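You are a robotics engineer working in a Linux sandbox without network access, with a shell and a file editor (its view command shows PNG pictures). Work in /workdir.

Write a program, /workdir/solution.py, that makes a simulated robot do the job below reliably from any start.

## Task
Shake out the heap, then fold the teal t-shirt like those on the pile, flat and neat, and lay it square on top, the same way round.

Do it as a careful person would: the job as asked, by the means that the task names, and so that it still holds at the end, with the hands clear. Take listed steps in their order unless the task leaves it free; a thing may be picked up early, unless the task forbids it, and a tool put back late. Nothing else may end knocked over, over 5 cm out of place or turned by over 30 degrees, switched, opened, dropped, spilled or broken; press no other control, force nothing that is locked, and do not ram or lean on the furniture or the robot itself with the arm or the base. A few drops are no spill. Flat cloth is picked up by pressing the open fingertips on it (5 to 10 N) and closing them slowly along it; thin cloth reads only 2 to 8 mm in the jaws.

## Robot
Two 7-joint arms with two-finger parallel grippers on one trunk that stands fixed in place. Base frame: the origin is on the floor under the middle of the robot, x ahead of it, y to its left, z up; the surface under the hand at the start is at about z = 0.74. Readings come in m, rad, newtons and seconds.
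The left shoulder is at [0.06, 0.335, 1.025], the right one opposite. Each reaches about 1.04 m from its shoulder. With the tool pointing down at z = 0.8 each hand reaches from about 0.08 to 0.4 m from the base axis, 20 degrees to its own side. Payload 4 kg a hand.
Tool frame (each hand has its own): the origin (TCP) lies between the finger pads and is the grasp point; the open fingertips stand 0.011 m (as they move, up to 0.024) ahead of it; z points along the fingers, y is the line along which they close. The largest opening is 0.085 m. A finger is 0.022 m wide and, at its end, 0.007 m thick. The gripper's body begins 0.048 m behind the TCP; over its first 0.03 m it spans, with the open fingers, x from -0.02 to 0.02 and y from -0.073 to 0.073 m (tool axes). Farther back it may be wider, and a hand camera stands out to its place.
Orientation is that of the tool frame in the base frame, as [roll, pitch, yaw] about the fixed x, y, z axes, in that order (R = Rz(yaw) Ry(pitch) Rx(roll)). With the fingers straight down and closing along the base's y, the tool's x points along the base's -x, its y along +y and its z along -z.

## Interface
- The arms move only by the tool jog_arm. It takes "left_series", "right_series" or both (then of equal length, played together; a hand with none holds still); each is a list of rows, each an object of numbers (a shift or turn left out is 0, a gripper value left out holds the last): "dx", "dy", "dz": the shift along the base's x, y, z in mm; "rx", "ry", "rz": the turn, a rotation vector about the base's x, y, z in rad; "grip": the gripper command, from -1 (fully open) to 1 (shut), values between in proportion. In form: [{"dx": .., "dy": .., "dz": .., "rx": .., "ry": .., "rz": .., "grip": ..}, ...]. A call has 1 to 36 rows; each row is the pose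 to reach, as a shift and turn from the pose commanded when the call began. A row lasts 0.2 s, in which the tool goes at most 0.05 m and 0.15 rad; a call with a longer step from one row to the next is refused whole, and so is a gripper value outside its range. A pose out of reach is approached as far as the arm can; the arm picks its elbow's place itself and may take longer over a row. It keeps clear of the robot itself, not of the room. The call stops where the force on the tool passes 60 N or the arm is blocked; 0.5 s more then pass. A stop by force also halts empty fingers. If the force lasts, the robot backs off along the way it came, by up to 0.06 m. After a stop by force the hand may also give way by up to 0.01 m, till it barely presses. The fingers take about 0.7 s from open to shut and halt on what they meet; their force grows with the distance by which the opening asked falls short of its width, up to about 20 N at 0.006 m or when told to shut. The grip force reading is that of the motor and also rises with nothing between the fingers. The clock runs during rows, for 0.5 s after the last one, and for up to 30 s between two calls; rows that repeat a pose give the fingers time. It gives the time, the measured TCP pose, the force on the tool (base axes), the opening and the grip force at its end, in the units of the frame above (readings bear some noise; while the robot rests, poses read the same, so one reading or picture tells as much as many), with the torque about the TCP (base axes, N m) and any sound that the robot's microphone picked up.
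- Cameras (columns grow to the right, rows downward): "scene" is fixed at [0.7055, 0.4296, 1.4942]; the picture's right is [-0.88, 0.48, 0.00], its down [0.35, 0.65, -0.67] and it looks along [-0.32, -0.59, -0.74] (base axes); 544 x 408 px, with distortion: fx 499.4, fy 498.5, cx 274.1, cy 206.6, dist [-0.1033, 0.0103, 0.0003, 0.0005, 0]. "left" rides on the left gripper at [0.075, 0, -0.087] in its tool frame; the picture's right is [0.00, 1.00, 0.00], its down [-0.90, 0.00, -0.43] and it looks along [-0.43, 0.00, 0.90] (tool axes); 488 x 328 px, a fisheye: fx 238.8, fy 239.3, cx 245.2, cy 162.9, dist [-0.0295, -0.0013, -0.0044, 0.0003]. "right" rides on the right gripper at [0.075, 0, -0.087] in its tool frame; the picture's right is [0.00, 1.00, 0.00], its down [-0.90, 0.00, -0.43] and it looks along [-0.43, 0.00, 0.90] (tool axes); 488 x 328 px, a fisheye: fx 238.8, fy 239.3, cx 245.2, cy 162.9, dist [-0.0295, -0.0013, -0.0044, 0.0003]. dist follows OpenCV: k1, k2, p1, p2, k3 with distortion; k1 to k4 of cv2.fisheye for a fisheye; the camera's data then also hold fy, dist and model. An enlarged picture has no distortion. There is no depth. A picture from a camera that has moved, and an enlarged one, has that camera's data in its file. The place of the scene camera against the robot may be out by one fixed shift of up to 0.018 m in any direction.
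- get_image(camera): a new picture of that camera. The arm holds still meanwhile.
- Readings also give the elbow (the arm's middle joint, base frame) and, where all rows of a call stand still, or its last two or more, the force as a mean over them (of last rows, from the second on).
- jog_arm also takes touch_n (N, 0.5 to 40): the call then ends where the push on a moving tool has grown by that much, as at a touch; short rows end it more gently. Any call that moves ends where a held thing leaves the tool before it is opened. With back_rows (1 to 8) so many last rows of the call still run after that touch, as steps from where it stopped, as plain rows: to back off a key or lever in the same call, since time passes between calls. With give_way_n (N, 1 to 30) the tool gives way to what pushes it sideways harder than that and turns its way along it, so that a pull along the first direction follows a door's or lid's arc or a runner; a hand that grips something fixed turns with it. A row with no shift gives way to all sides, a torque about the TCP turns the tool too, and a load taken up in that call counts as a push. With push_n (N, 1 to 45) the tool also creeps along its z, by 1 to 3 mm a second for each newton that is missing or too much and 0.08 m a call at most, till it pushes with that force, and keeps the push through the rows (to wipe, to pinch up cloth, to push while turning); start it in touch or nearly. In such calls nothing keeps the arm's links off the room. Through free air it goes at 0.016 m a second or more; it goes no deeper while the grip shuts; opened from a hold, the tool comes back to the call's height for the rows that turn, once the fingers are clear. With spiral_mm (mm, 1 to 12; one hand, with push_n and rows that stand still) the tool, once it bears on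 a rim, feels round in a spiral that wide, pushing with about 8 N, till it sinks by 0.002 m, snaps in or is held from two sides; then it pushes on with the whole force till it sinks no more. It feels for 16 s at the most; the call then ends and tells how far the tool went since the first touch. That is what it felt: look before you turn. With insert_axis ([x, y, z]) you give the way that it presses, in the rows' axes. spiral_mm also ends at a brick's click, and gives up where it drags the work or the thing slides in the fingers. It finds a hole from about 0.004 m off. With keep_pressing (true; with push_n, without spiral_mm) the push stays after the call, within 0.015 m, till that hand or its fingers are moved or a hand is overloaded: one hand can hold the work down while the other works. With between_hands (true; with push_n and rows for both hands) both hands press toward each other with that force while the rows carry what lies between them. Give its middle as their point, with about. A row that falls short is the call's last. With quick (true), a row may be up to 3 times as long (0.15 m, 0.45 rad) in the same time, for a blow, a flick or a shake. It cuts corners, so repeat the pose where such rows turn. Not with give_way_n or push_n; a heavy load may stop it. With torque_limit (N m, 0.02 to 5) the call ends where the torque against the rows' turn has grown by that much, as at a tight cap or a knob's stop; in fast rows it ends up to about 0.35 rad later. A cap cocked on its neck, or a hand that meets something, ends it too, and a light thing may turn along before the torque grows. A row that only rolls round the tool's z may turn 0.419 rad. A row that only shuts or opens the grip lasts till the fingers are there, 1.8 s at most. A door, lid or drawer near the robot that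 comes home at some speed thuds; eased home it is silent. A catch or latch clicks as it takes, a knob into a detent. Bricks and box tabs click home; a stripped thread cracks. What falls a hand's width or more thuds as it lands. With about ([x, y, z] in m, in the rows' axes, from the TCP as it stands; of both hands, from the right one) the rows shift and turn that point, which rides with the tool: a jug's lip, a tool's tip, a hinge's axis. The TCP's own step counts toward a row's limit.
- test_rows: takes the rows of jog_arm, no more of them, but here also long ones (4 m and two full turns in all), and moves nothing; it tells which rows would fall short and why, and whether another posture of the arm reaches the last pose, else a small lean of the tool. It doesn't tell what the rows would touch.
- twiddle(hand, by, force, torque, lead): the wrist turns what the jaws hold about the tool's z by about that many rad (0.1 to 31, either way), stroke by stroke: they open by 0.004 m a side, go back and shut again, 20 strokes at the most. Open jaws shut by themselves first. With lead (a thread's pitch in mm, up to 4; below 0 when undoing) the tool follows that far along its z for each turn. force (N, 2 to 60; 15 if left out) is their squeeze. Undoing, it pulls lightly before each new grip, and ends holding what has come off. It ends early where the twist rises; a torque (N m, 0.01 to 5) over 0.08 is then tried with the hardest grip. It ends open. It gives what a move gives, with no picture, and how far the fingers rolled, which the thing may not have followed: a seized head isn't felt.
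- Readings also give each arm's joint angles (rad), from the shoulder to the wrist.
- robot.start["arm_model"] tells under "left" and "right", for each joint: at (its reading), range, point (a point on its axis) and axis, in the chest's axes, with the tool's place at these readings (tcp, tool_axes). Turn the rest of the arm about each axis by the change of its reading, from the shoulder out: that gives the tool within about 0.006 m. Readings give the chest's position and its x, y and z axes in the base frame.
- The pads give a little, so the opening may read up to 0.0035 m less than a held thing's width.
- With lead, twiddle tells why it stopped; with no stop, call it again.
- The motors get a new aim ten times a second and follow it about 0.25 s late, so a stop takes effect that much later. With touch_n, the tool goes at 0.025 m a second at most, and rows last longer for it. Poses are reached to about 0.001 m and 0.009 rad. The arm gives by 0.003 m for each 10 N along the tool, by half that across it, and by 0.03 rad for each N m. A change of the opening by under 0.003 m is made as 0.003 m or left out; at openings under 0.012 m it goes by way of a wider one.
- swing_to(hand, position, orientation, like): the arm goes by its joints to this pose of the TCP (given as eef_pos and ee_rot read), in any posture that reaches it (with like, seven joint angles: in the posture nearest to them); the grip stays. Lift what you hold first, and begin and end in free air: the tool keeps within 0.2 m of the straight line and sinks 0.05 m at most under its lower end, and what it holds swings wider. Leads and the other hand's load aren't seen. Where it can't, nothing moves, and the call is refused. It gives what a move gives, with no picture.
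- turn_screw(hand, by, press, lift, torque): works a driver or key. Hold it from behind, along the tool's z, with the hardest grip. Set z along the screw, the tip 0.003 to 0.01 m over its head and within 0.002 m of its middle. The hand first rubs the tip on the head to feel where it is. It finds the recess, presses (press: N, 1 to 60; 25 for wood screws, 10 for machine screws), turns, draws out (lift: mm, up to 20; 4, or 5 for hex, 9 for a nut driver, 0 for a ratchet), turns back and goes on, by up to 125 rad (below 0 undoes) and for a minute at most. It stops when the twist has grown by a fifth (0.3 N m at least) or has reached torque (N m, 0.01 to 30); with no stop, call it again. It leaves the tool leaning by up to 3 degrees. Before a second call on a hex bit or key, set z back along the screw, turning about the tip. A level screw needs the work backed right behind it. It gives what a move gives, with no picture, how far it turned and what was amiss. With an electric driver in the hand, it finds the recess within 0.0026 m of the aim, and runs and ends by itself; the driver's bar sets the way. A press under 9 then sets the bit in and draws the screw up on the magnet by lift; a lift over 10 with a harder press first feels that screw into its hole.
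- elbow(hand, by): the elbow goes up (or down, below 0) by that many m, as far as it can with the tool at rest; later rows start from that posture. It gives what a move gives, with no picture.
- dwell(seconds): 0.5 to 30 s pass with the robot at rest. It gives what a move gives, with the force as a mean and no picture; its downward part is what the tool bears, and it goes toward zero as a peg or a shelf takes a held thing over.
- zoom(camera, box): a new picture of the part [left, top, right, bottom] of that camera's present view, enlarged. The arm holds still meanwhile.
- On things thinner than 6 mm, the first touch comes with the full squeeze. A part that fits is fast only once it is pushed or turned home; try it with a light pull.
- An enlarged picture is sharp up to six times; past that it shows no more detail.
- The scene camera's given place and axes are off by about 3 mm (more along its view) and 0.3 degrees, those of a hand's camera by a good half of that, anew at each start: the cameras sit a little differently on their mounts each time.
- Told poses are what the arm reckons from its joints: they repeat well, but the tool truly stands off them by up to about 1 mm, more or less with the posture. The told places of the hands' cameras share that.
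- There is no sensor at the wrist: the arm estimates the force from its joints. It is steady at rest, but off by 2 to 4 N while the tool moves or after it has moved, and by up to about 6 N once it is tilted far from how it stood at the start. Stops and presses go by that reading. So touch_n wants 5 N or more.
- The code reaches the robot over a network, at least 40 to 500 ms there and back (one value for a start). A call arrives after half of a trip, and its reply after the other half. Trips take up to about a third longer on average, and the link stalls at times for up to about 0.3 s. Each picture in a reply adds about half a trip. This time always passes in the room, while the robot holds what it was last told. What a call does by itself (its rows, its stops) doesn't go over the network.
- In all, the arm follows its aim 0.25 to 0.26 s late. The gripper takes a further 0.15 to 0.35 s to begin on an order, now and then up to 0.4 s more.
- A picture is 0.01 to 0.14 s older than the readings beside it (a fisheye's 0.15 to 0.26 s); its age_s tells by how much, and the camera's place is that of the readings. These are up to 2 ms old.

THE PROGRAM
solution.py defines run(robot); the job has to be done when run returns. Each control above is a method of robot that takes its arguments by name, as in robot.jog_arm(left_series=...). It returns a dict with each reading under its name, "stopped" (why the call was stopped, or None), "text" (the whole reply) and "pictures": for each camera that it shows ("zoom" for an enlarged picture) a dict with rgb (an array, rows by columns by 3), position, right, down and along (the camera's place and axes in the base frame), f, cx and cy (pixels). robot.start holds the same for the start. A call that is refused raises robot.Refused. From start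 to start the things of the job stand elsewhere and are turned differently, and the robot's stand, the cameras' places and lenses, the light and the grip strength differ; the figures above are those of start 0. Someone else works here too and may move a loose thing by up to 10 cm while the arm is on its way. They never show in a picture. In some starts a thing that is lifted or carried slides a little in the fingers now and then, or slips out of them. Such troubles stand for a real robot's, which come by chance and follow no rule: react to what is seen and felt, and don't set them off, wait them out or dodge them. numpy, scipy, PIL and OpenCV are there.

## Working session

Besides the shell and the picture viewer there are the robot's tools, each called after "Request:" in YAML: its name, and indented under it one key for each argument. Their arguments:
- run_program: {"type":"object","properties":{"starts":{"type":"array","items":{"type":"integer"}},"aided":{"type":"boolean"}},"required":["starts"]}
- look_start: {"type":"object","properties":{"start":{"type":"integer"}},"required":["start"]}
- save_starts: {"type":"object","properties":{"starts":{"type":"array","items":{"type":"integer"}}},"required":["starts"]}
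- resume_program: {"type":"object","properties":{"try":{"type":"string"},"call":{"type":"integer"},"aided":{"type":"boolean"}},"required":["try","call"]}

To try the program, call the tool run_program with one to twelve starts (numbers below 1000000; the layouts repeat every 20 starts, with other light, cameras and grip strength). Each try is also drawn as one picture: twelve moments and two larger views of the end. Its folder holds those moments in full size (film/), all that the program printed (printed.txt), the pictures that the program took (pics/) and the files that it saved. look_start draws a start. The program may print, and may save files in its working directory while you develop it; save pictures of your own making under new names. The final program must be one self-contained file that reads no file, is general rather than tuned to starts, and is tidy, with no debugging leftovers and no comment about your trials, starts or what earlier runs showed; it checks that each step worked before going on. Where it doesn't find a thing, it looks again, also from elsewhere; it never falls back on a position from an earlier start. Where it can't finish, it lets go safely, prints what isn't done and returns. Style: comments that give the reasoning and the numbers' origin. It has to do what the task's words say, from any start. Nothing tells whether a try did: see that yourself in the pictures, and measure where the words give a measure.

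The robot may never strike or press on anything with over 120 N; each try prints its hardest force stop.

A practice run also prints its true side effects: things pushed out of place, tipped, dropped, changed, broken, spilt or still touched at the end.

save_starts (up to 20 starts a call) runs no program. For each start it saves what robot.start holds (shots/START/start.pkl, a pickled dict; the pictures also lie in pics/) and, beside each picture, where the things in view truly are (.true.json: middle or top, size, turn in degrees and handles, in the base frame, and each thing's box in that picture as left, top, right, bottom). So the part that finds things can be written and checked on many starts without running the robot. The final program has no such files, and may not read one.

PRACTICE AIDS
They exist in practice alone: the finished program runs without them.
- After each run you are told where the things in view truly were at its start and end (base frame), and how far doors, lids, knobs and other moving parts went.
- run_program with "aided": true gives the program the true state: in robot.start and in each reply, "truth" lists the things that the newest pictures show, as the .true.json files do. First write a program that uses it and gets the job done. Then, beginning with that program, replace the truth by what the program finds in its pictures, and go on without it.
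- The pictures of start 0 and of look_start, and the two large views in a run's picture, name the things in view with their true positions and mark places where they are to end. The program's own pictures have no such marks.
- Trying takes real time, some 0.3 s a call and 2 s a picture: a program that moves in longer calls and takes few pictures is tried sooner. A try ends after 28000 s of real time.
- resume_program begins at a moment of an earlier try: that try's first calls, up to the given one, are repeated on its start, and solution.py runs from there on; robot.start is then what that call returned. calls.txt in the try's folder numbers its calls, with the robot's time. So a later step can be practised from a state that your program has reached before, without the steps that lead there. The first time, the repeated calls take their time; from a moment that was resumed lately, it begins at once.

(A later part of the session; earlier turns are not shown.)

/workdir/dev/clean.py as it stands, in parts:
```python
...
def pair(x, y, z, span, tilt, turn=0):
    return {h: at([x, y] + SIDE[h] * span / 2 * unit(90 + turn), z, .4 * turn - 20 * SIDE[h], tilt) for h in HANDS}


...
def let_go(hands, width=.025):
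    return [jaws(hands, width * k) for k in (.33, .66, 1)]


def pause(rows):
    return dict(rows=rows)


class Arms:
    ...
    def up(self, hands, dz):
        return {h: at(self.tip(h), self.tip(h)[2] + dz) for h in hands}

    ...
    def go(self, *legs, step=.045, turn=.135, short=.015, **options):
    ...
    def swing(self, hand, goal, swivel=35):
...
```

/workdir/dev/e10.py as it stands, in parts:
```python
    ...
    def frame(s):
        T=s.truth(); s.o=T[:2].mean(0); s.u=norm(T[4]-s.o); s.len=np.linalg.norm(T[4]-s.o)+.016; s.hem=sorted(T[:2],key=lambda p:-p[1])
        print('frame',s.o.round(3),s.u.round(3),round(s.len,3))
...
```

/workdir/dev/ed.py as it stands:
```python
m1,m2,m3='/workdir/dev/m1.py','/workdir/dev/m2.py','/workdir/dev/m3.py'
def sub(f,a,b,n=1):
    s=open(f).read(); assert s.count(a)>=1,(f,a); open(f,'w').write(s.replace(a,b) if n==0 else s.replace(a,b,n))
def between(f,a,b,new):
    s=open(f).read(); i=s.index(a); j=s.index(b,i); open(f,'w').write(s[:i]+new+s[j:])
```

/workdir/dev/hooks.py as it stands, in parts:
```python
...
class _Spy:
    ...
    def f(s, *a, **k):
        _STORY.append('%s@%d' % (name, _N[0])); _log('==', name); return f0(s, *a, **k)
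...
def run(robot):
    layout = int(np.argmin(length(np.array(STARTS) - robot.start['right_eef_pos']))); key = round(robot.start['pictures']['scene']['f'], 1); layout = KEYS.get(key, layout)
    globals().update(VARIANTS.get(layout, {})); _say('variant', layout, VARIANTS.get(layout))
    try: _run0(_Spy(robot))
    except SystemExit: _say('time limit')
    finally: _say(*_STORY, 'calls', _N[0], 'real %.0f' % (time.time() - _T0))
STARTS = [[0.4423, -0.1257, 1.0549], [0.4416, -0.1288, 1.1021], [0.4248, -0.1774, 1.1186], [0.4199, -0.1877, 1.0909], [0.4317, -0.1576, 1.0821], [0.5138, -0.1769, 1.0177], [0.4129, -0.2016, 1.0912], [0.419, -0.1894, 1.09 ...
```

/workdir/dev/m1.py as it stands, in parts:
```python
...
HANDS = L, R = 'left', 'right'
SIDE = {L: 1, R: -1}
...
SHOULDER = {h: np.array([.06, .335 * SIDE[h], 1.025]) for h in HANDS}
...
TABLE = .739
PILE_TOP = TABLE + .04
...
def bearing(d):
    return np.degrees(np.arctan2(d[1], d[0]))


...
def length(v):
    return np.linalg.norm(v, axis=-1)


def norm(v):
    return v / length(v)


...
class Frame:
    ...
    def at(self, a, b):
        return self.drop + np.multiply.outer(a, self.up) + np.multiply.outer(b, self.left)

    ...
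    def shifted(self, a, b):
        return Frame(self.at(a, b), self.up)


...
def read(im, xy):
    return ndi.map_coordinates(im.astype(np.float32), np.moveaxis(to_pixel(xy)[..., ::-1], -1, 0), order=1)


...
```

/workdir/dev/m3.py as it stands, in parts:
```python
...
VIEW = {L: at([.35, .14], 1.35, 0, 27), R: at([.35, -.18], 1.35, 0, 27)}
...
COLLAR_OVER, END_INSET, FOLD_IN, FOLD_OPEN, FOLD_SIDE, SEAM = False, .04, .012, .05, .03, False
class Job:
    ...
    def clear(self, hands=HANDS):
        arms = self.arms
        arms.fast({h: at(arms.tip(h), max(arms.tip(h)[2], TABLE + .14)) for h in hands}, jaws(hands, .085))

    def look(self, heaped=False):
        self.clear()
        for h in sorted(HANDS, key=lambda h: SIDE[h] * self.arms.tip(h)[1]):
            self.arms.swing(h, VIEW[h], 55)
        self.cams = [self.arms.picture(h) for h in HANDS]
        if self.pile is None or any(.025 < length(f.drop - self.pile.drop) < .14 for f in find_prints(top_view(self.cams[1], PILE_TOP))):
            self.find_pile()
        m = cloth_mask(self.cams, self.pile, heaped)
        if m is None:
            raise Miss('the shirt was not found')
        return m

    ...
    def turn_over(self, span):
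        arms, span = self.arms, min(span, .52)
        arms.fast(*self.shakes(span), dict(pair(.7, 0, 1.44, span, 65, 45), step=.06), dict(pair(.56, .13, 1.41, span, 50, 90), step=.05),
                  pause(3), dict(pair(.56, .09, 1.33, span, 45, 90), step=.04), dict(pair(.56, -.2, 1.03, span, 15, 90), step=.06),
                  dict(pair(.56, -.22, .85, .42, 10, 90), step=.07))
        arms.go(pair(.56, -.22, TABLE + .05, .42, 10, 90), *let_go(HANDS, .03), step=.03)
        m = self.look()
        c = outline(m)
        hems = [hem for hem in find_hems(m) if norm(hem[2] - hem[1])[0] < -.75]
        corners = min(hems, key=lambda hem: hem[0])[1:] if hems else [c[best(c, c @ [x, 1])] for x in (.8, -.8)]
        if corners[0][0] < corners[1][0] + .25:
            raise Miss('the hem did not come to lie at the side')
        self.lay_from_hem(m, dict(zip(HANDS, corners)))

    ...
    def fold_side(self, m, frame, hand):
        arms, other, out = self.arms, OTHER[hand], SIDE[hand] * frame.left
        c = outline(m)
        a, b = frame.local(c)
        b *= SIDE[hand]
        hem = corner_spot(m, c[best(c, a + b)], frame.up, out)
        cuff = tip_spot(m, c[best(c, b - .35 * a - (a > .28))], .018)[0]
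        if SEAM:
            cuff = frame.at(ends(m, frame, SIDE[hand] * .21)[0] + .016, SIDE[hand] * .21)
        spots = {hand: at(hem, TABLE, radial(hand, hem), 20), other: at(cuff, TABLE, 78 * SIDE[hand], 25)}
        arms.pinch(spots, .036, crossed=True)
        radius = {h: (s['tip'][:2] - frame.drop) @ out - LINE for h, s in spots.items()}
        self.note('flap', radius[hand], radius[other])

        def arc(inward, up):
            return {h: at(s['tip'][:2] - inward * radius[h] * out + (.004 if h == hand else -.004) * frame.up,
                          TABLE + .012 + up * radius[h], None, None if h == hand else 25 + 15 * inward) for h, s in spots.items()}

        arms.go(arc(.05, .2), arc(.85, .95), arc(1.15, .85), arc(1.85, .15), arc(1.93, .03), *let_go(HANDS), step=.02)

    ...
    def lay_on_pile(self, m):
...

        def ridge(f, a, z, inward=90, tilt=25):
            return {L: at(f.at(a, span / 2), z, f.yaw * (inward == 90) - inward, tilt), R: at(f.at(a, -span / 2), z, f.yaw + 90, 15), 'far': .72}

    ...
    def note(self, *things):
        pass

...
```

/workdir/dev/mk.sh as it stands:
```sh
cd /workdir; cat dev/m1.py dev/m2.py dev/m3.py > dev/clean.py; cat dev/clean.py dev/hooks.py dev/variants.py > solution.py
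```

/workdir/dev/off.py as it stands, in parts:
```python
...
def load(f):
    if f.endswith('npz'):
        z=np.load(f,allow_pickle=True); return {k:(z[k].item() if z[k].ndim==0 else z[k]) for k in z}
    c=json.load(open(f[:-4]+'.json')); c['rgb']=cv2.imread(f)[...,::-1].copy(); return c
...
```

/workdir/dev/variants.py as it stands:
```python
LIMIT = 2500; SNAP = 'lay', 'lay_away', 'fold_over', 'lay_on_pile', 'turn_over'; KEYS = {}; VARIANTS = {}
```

```bash
cd /workdir; python3 - <<'E'
exec(open('/workdir/dev/ed.py').read())
sub(m3,"other: at(cuff, TABLE, 78 * SIDE[hand], 25)}","other: at(cuff, TABLE, 80 * SIDE[hand], tilt)}")
sub(m3,"        spots = {hand: at(hem","        tilt = {L: 45, R: 15}[other]\n        spots = {hand: at(hem")
sub(m3,"25 + 15 * inward","tilt + 8 * inward")
sub(m3,"""dict(pair(.56, -.2, 1.03, span, 15, 90), step=.06),
                  dict(pair(.56, -.22, .85, .42, 10, 90), step=.07))
        arms.go(pair(.56, -.22, TABLE + .05, .42, 10, 90), *let_go(HANDS, .03), step=.03)
""","""dict(pair(.56, -.17, 1.05, span, 15, 90), step=.06),
                  {L: at([.35, -.2], .85, -45, 30), R: at([.77, -.2], .85, 30, 20), 'step': .07})
        arms.go(arms.up(HANDS, -.06), *let_go(HANDS, .03), step=.03)
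""")
between(m3,"        def ridge(f, a, z, inward","        self.clear()\n        arms.swing(L, VIEW[L], 55)\n\n    def frame_on","""        def ridge(f, a, z, head, tilt):
            return {L: at(f.at(a, span / 2), z, head, tilt), R: at(f.at(a, -span / 2), z, f.yaw + 90, 15), 'far': .724}

        here, above = frame.shifted(a.mean(), b.mean()), goal.shifted(size + .012, 0)
        reach = np.r_[above.at(0, span / 2), PILE_TOP + size + .015] - SHOULDER[L]
        above = Frame(above.drop - max(length(reach) - 1.052, 0) * norm(reach[:2]), above.up)
        self.note('start', size, length(reach) - 1.052)
        arms.go(ridge(here, .005 * way, TABLE + .04, here.yaw - 90, 25), ridge(here, .12 * way, PILE_TOP + size + .03, -75, 45), step=.03)
        self.on_pile = True
        arms.go(ridge(above, 0, PILE_TOP + size + .015, bearing(reach), 70), pause(5), step=.03, short=.03)
        arms.go(ridge(above, -.025, PILE_TOP + size - .04, bearing(reach), 70), ridge(goal, .035, PILE_TOP + .05, -80, 45),
                ridge(goal, 0, PILE_TOP + .022, -85, 40), *let_go(HANDS), step=.025)
""")
import pickle
keys=[*range(20),22,30,34,39,25,29,42,50,54,59]
S={s:pickle.load(open(f'/workdir/shots/{s}/start.pkl','rb'))['right_eef_pos'] for s in keys}
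open('/workdir/dev/variants.py','w').write('STARTS = %r\nLIMIT = 2500; SNAP = "lay", "lay_away", "fold_over", "lay_on_pile", "turn_over"\n'%S+'''VARIANTS = {2: dict(), 10: dict(END_INSET=.025), 14: dict(FOLD_IN=.025, FOLD_OPEN=.04), 19: dict(FOLD_SIDE=.045), 5: dict(SEAM=True), 9: dict(COLLAR_OVER=True),
            22: dict(COLLAR_OVER=True, END_INSET=.025, FOLD_SIDE=.045), 30: dict(FOLD_IN=.018, FOLD_OPEN=.065, FOLD_SIDE=.04), 34: dict(COLLAR_OVER=True, SEAM=True), 39: dict(END_INSET=.025, FOLD_SIDE=.022),
            12: dict(), 15: dict()}
''')
between('/workdir/dev/hooks.py',"    layout = int(","    globals()","    layout = min(STARTS, key=lambda s: length(np.array(STARTS[s]) - robot.start['right_eef_pos']))\n")
E
sh dev/mk.sh; cd /tmp/w;  python3 /workdir/dev/dry.py uf 2>&1 | sed 's/np.float64//g' | grep -v "'new'\|lay_away"; python3 /workdir/dev/dry.py f COLLAR_OVER=True SEAM=True 2>&1 | sed 's/np.float64//g' | grep -v "'new'\|lay_away" | head -32
```

```text
hem
T
turn
hem
T
turn
     flat 1.969 -0.002 [0.037 0.013 0.005 0.016 0.005 0.016 0.038] [0.683 0.682 0.682 0.682 0.682 0.681 0.681] [0.228 0.228] [0.299 0.301]
side 7 right
    swing gap 0.03 ['<lambda>', 'fold_side', 'pinch']
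    ['<lambda>', 'fold_side', 'pinch'] gap 0.05 low 0.80 q1 [ 0.7 -0.1] [ 0.8 -0.1] [(-0.0), (-0.3)]
     flap 0.078 0.145
    ['attempt', '<lambda>', 'fold_side'] gap 0.08 low 0.78 q1 [-0.1 -0.1] [0.8 0.2] [(0.8), (-0.6)]
side 7 left
     flap 0.078 0.107
over
     strip 1.872 0.0 [0.139 0.14  0.14  0.14  0.14  0.14  0.14  0.14  0.14  0.14  0.141] [0.142 0.142 0.141 0.141 0.141 0.141 0.141 0.141 0.141 0.141 0.141]
     over 0.68 [0.665 0.664] [ 0.1   -0.101] [0.045 0.046]
pile
     packet 2.131 [0.017 0.    0.009 0.015 0.005 0.01 ] [0.355 0.357 0.356 0.356 0.357 0.357] [0.14  0.141 0.141 0.141 0.141 0.141 0.14 ] [0.141 0.141 0.14  0.14  0.14  0.14  0.142]
     start 0.356 -0.117
side 8 right
    swing gap 0.03 ['<lambda>', 'fold_side', 'pinch']
    ['<lambda>', 'fold_side', 'pinch'] gap 0.05 low 0.80 q1 [ 0.6 -0.1] [ 0.8 -0.1] [(-0.0), (-0.3)]
    ['attempt', '<lambda>', 'fold_side'] gap 0.08 low 0.78 q1 [-0.1 -0.1] [0.8 0.2] [(0.8), (-0.6)]
side 8 left
over
pile
     start 0.356 -0.16
side 12 right
    swing gap 0.03 ['<lambda>', 'fold_side', 'pinch']
    ['<lambda>', 'fold_side', 'pinch'] gap 0.05 low 0.80 q1 [ 0.7 -0.2] [ 0.8 -0.1] [(0.1), (-0.3)]
    ['attempt', '<lambda>', 'fold_side'] gap 0.06 low 0.78 q1 [ 0.1 -0.2] [0.8 0.1] [(0.8), (-0.5)]
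side 12 left
    ['attempt', '<lambda>', 'fold_side'] gap 0.12 low 0.80 q1 [ 0.1 -0.4] [0.5 0.5] [(-0.6), (0.6)]
over
    ['<lambda>', 'fold_over', 'pinch'] gap 0.13 low 0.79 q1 [ 0.3 -0. ] [ 0.3 -0. ] [(-0.7), (-0.0)]
pile
     start 0.356 0.063
side 18 right
    swing gap 0.03 ['<lambda>', 'fold_side', 'pinch']
    ['<lambda>', 'fold_side', 'pinch'] gap 0.05 low 0.80 q1 [ 0.7 -0.2] [ 0.8 -0.1] [(0.1), (-0.3)]
    ['attempt', '<lambda>', 'fold_side'] gap 0.06 low 0.78 q1 [ 0.1 -0.2] [0.8 0.1] [(0.8), (-0.5)]
side 18 left
    ['attempt', '<lambda>', 'fold_side'] gap 0.12 low 0.80 q1 [ 0.1 -0.4] [0.5 0.5] [(-0.6), (0.6)]
over
    ['<lambda>', 'fold_over', 'pinch'] gap 0.13 low 0.79 q1 [ 0.3 -0. ] [ 0.3 -0. ] [(-0.7), (-0.0)]
pile
     start 0.356 -0.043
side 10 right
    swing gap 0.03 ['<lambda>', 'fold_side', 'pinch']
    ['<lambda>', 'fold_side', 'pinch'] gap 0.05 low 0.80 q1 [ 0.7 -0.2] [ 0.8 -0.1] [(0.1), (-0.3)]
    ['attempt', '<lambda>', 'fold_side'] gap 0.06 low 0.78 q1 [ 0.1 -0.2] [0.8 0.1] [(0.8), (-0.5)]
side 10 left
    ['attempt', '<lambda>', 'fold_side'] gap 0.12 low 0.80 q1 [ 0.1 -0.4] [0.5 0.5] [(-0.6), (0.6)]
over
    ['<lambda>', 'fold_over', 'pinch'] gap 0.13 low 0.79 q1 [ 0.3 -0. ] [ 0.3 -0. ] [(-0.7), (-0.0)]
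pile
     start 0.356 0.018
    ['attempt', '<lambda>', 'lay_on_pile'] gap 0.06 low 0.97 q1 [-0.2 -0.4] [ 0.9 -0.3] [(1.2), (2.0)]
     flat 1.969 -0.002 [0.037 0.013 0.005 0.016 0.005 0.016 0.038] [0.683 0.682 0.682 0.682 0.682 0.681 0.681] [0.228 0.228] [0.299 0.301]
side 7 right
    swing gap 0.06 ['<lambda>', 'fold_side', 'pinch']
     flap 0.078 0.072
    ['attempt', '<lambda>', 'fold_side'] gap 0.13 low 0.78 q1 [-0.2 -0.1] [0.3 0.2] [(-1.0), (-0.6)]
side 7 left
     flap 0.078 0.072
over
     strip 1.872 0.0 [0.139 0.14  0.14  0.14  0.14  0.14  0.14  0.14  0.14  0.14  0.141] [0.142 0.142 0.141 0.141 0.141 0.141 0.141 0.141 0.141 0.141 0.141]
     over 0.68 [0.029 0.029] [ 0.101 -0.1  ] [0.656 0.656]
pile
     packet 1.978 [0.    0.001 0.001 0.    0.001 0.001] [0.339 0.356 0.348 0.343 0.353 0.348] [0.14  0.141 0.14  0.139 0.14  0.14  0.136] [0.139 0.141 0.14  0.14  0.139 0.141 0.137]
     start 0.357 -0.116
   SHORT right 9 [ 0.687 -0.454  1.146] 0.036 [-0.51  1.64 -1.43  0.03 -0.72  2.04  1.31]
   SHORT right 10 [ 0.687 -0.455  1.148] 0.1 [-0.45  1.59 -1.47  0.03 -0.59  2.04  1.24]
   SHORT right 11 [ 0.687 -0.457  1.151] 0.137 [-0.42  1.53 -1.5   0.03 -0.44  2.04  1.23]
   SHORT right 12 [ 0.687 -0.458  1.154] 0.16 [-0.4   1.47 -1.52  0.03 -0.27  2.04  1.27]
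   SHORT right 13 [ 0.687 -0.459  1.157] 0.178 [-0.37  1.41 -1.54  0.03 -0.1   2.04  1.34]
   SHORT right 14 [ 0.686 -0.459  1.16 ] 0.197 [-0.34  1.35 -1.55  0.03  0.08  2.04  1.44]
   SHORT right 15 [ 0.686 -0.459  1.163] 0.22 [-0.3   1.3  -1.54  0.03  0.25  2.04  1.55]
   SHORT right 16 [ 0.686 -0.458  1.166] 0.249 [-0.25  1.25 -1.52  0.03  0.42  2.04  1.69]
   SHORT right 17 [ 0.686 -0.457  1.169] 0.286 [-0.18  1.21 -1.48  0.03  0.59  2.04  1.84]
   SHORT right 18 [ 0.686 -0.456  1.171] 0.334 [-0.09  1.18 -1.41  0.03  0.75  2.04  2.02]
   SHORT right 19 [ 0.686 -0.454  1.174] 0.398 [ 0.02  1.17 -1.33  0.03  0.92  2.04  2.24]
   SHORT right 20 [ 0.686 -0.452  1.176] 0.484 [ 0.16  1.19 -1.21  0.03  1.09  2.04  2.5 ]
   SHORT right 21 [ 0.686 -0.45   1.177] 0.604 [ 0.32  1.26 -1.07  0.03  1.26  2.04  2.83]
   SHORT right 22 [ 0.685 -0.448  1.178] 0.72 [ 0.49  1.4  -0.92  0.03  1.43  2.04  3.05]
   SHORT right 23 [ 0.685 -0.445  1.179] 0.72 [ 0.51  1.46 -0.84  0.03  1.51  2.04  3.05]
   SHORT right 24 [ 0.685 -0.443  1.18 ] 0.713 [ 0.53  1.51 -0.76  0.03  1.58  2.04  3.05]
   SHORT right 25 [ 0.685 -0.44   1.18 ] 0.703 [ 0.53  1.55 -0.69  0.03  1.63  2.04  3.05]
   SHORT right 26 [ 0.685 -0.437  1.179] 0.688 [ 0.53  1.59 -0.62  0.03  1.67  2.04  3.05]
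   SHORT right 27 [ 0.685 -0.435  1.178] 0.609 [ 0.48  1.54 -0.59  0.03  1.67  2.04  2.95]
```

```bash
cd /workdir; wc -l dev/*.py; cat dev/m1.py
```

```text
   160 dev/base.py
    12 dev/chk.py
   791 dev/clean.py
    29 dev/dry.py
    13 dev/e1.py
    55 dev/e10.py
    49 dev/e11.py
    38 dev/e2.py
    26 dev/e3.py
    25 dev/e4.py
    82 dev/e5.py
    23 dev/e6.py
    70 dev/e7.py
    73 dev/e8.py
    75 dev/e9.py
     5 dev/ed.py
    40 dev/fake.py
    28 dev/fitik.py
    15 dev/folds.py
    89 dev/hooks.py
    36 dev/job.py
    38 dev/kin.py
    15 dev/looks.py
   291 dev/m1.py
   277 dev/m1_s5.py
   210 dev/m2.py
   290 dev/m3.py
   305 dev/m3_s5.py
     9 dev/off.py
    33 dev/p1.py
    27 dev/p2.py
    75 dev/see.py
    12 dev/sheet.py
    15 dev/sw.py
    18 dev/t1.py
    22 dev/t2.py
     9 dev/t3.py
     5 dev/variants.py
  3385 total
import cv2
import numpy as np
from scipy import ndimage as ndi
from scipy.spatial.transform import Rotation as Rot

HANDS = L, R = 'left', 'right'
SIDE = {L: 1, R: -1}
OTHER = {L: R, R: L}
SHOULDER = {h: np.array([.06, .335 * SIDE[h], 1.025]) for h in HANDS}
UPPER_ARM, FOREARM = .421, .314
TIP = .023
HAND = .3095 + TIP
TABLE = .739
PILE_TOP = TABLE + .04
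LEFT_LIMIT = .175

NEAR, COLLAR, HALF = -.115, .23, .135
BODY = .2275

rad = np.radians


class Miss(Exception):
    """A step did not do what it should."""


def unit(degrees):
    return np.array([np.cos(rad(degrees)), np.sin(rad(degrees))])


def bearing(d):
    return np.degrees(np.arctan2(d[1], d[0]))


def across(d):
    return np.array([-d[1], d[0]])


def length(v):
    return np.linalg.norm(v, axis=-1)


def norm(v):
    return v / length(v)


def wrap(degrees):
    return (degrees + 180) % 360 - 180


class Frame:
    def __init__(self, drop, up):
        self.drop, self.up, self.left, self.yaw = drop, up, across(up), bearing(up)

    def at(self, a, b):
        return self.drop + np.multiply.outer(a, self.up) + np.multiply.outer(b, self.left)

    def local(self, xy):
        return (xy - self.drop) @ self.up, (xy - self.drop) @ self.left

    def shifted(self, a, b):
        return Frame(self.at(a, b), self.up)


# ---------------------------------------------------------------- seeing

RES = .002
GRID = np.stack(np.meshgrid(np.arange(1.1, .1, -RES), np.arange(.36, -1., -RES), indexing='ij'), -1)


def to_pixel(xy):
    return ((GRID[0, 0] - xy) / RES)[..., ::-1]


def project(cam, points):
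    d = points - np.asarray(cam['position'])
    x, y, z = (d @ np.asarray(cam[k]) for k in ('right', 'down', 'along'))
    r = np.hypot(x, y) + 1e-12
    angle = np.arctan2(r, z)
    if cam.get('model') == 'fisheye':
        scale = angle * np.polyval([*cam['dist'][::-1], 1], angle ** 2) / r
    else:
        scale = 1 / np.maximum(z, 1e-6)
    uv = np.stack([cam['f'] * x * scale + cam['cx'], cam.get('fy', cam['f']) * y * scale + cam['cy']], -1)
    return np.where(angle[..., None] < 1.25, uv, -1e3).astype(np.float32)


def tealness(im):
    return (np.minimum(im[..., 1], im[..., 2]) - im[..., 0]) / (im.sum(-1) + 15)


def top_view(cam, z):
    uv = project(cam, np.dstack([GRID, np.full(GRID.shape[:2], z)]))
    im = cv2.GaussianBlur(cv2.remap(cam['rgb'], uv[..., 0], uv[..., 1], cv2.INTER_LINEAR).astype(np.float32), (0, 0), .8)
    table = im[(abs(GRID[..., 0] - .62) < .38) & (GRID[..., 1] < LEFT_LIMIT) & (im.sum(-1) > 120)]
    table = table[tealness(table) < .04]
    return im * (170 / np.median(table, axis=0)).astype(np.float32) if len(table) else im


def read(im, xy):
    return ndi.map_coordinates(im.astype(np.float32), np.moveaxis(to_pixel(xy)[..., ::-1], -1, 0), order=1)


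def fill(polygon):
    m = np.zeros(GRID.shape[:2], np.uint8)
    return cv2.fillPoly(m, [np.round(to_pixel(polygon) * 8).astype(np.int32)], 1, shift=3) > 0


def area(m):
    return m.sum() * RES ** 2


def blobs(m, least):
    labels, _ = ndi.label(m)
    size = np.bincount(labels.ravel())[1:] * RES ** 2
    return [labels == i + 1 for i in np.argsort(-size) if size[i] >= least]


def find_drops(im):
    teal = tealness(im)
    yellow = (im[..., 1] - im[..., 2]) / (im.sum(-1) + 15)
    found = []
    for m in blobs((yellow > .055) & (teal < .01), .0004):
        if area(m) < .008:
            ring = ndi.binary_dilation(m, iterations=6) & ~ndi.binary_dilation(m, iterations=3)
            if (teal[ring] > .05).mean() > .7:
                found.append((m, ring))
    return found


def find_prints(im):
    teal = tealness(im)
    found = []
    for m, ring in find_drops(im):
        drop = GRID[m].mean(0)
        pale = np.clip(im[..., 0] / np.median(im[ring][:, 0]) - 1.1, 0, 1) * np.clip(1 - teal / np.median(teal[ring]), 0, 1)
        frames = [Frame(drop, unit(a)) for a in range(0, 360, 3)]
        b = np.linspace(-.065, .065, 14)
        lines = read(pale, np.array([[f.at(a, b) for a in (-.069, -.042, -.098)] for f in frames])).mean(-1)
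        score = lines @ [1, -.5, -.5]
        if score.max() < .4 or area(m) < .002:
            continue
        frame = frames[np.argmax(score)]
        for _ in range(2):
            a, b = frame.local(GRID)
            band = GRID[(pale > .4) & (abs(a + .069) < .025) & (abs(b) < .095)]
            up = np.linalg.eigh(np.cov(band.T))[1][:, 0]
            frame = Frame(drop, up * np.sign(up @ frame.up))
        found.append(frame)
    return found


def rectangle(frame, margin):
    return frame.at(np.array([COLLAR + margin, NEAR - margin]).repeat(2), (HALF + margin) * np.array([1, -1, -1, 1]))


def cloth_mask(cams, pile, heaped=False):
    z = TABLE + .004
    score, seen = [], []
    for cam in cams:
        im = top_view(cam, z)
        teal = tealness(im)
        dark = (im.sum(-1) < 150) & (teal < .04)
        dark = ndi.binary_dilation(ndi.binary_opening(dark, iterations=3), iterations=5)
        eye, corners = np.asarray(cam['position']), rectangle(pile, .022)
        shade = eye[:2] + (corners - eye[:2]) * (eye[2] - z) / (eye[2] - PILE_TOP)
        seen.append(~dark & ~fill(cv2.convexHull(np.r_[corners, shade].astype(np.float32))[:, 0]))
        level = np.median(teal[teal > .06]) if (teal > .06).any() else .2
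        score.append(np.clip(teal / level, 0, 1))
    score, seen = np.array(score), np.array(seen)
    if heaped:
        cloth = np.where(seen, score, 1).min(0) * seen.any(0)
    else:
        cloth = (score * seen).sum(0) / np.maximum(seen.sum(0), 1)
    found = blobs(ndi.binary_opening(cloth > .38), .003)
    return ndi.binary_fill_holes(found[0]) if found else None


STEP = .003


def outline(m):
    contour = max(cv2.findContours(m.astype(np.uint8), cv2.RETR_EXTERNAL, cv2.CHAIN_APPROX_NONE)[0], key=len)[:, 0]
    c = ndi.gaussian_filter1d(GRID[contour[:, 1], contour[:, 0]], 1.2, axis=0, mode='wrap')
    if np.sum(c[:, 0] * np.roll(c[:, 1], -1) - c[:, 1] * np.roll(c[:, 0], -1)) < 0:
        c = c[::-1]
    c = np.r_[c, c[:1]]
    way = np.r_[0, np.cumsum(length(np.diff(c, axis=0)))]
    return np.stack([np.interp(np.arange(0, way[-1], STEP), way, x) for x in c.T], -1)


def edge(m, start, direction, most=.5):
    steps = np.arange(0, most, .001)
    inside = read(m, np.asarray(start)[..., None, :] + steps[:, None] * direction) > .5
    return (inside * steps).max(-1)


def turns(c, steps):
    return wrap(bearing((np.roll(c, -steps, 0) - c).T) - bearing((c - np.roll(c, steps, 0)).T))


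def stretch_of(c, i, j):
    return c[(i + np.arange((j - i) % len(c) + 1)) % len(c)]


def within_reach(xy):
    return (xy[:, 1] < LEFT_LIMIT) & (xy[:, 0] > .225) & (xy[:, 0] < .96)


def best(c, score):
    if not within_reach(c).any():
        raise Miss('the shirt is out of reach')
    return np.argmax(np.where(within_reach(c), score, -np.inf))


def notch(way):
    if len(way) < 3:
        return .1
    hull = cv2.convexHull(np.r_[way, way[[0, -1]] + across(norm(way[-1] - way[0]))].astype(np.float32))
    return max(cv2.pointPolygonTest(hull, p.tolist(), True) for p in way)


def neighbouring_tips(m, ends):
    c = outline(m)
    peak = best(c, c[:, 0] + .06 * np.clip(turns(c, 15) / 90, 0, 1))
    left, right = (best(c, c @ [-.6, side] - 9 * np.maximum(length(c - end) - .14, 0)) for end, side in zip(ends, (1, -1)))
    cost = {}
    for end, way in (left, stretch_of(c, peak, left)), (right, stretch_of(c, right, peak)):
        cost[end] = length(c[peak] - c[end]) + 8 * notch(way[way[:, 0] > ends[0][0] + .09])
    return c[peak], c[min(cost, key=cost.get)]


def find_hems(m):
    c = outline(m)
    n = len(c)
    turn = turns(c, 20)
    corners = np.flatnonzero((turn > 45) & (turn == ndi.maximum_filter1d(turn, 31, mode='wrap')))
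    found = []
    for i in corners:
        for j in corners:
            width = length(c[j] - c[i])
            if not .33 < width < .5:
                continue
            along = norm(c[j] - c[i])
            inward = across(along)
            bow = abs((stretch_of(c, i, j) - c[i]) @ inward).max()
            angles = np.array([wrap(bearing(c[i - 70] - c[i]) - bearing(along)),
                               wrap(bearing(-along) - bearing(c[(j + 70) % n] - c[j]))])
            body = c[i] + np.linspace(.06, width - .06, 9)[:, None, None] * along + np.linspace(.04, .24, 6)[:, None] * inward
            if bow < .035 and abs(angles - 92).max() < 28 and read(m, body).mean() > .9:
                found.append((abs(width - .45) / 4 + bow + abs(angles - 90).mean() / 1500, c[i], c[j]))
    return found


def corner_spot(m, corner, out, side):
    near = GRID[m & (length(GRID - corner) < .12)]
    margins = HEM_INSET * out, SIDE_INSET * side, .7 * (HEM_INSET * out + SIDE_INSET * side)
    good = near[np.all([read(m, near + margin) > .5 for margin in margins], 0)]
    return good[best(good, good @ (1.5 * out + side))]


def tip_spot(m, tip, depth=.02):
    cloth = GRID[m]
    inward = norm(cloth[length(cloth - tip) < .045].mean(0) - tip)
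    return tip + depth * inward, inward


def sides(m, frame, a):
    return np.array([edge(m, frame.at(a, 0), SIDE[h] * frame.left) for h in HANDS])


def ends(m, frame, b, middle=.15):
    return [middle + s * edge(m, frame.at(middle, b), s * frame.up, .7) for s in (-1, 1)]


def centre_line(m, first, last):
    frame = Frame(GRID[m].mean(0), unit(0))
    for _ in range(3):
        a = np.median(ends(m, frame, np.linspace(-.1, .1, 9), 0)[1]) - np.linspace(first, last, 12)
        slope, offset = np.polyfit(a, [.5, -.5] @ sides(m, frame, a), 1)
        frame = Frame(frame.at(0, offset), norm(frame.up + slope * frame.left))
    return frame.shifted(ends(m, frame, np.linspace(-.11, .11, 45), 0)[0].min(), 0)


def collar_offset(m, frame):
    def lopsided(shift):
        top = ends(m, frame, shift + np.linspace(-.14, .14, 57))[0]
        return np.minimum(abs(top - top[::-1]), .015).mean()

    return min(np.arange(-.04, .041, .002), key=lopsided)
```

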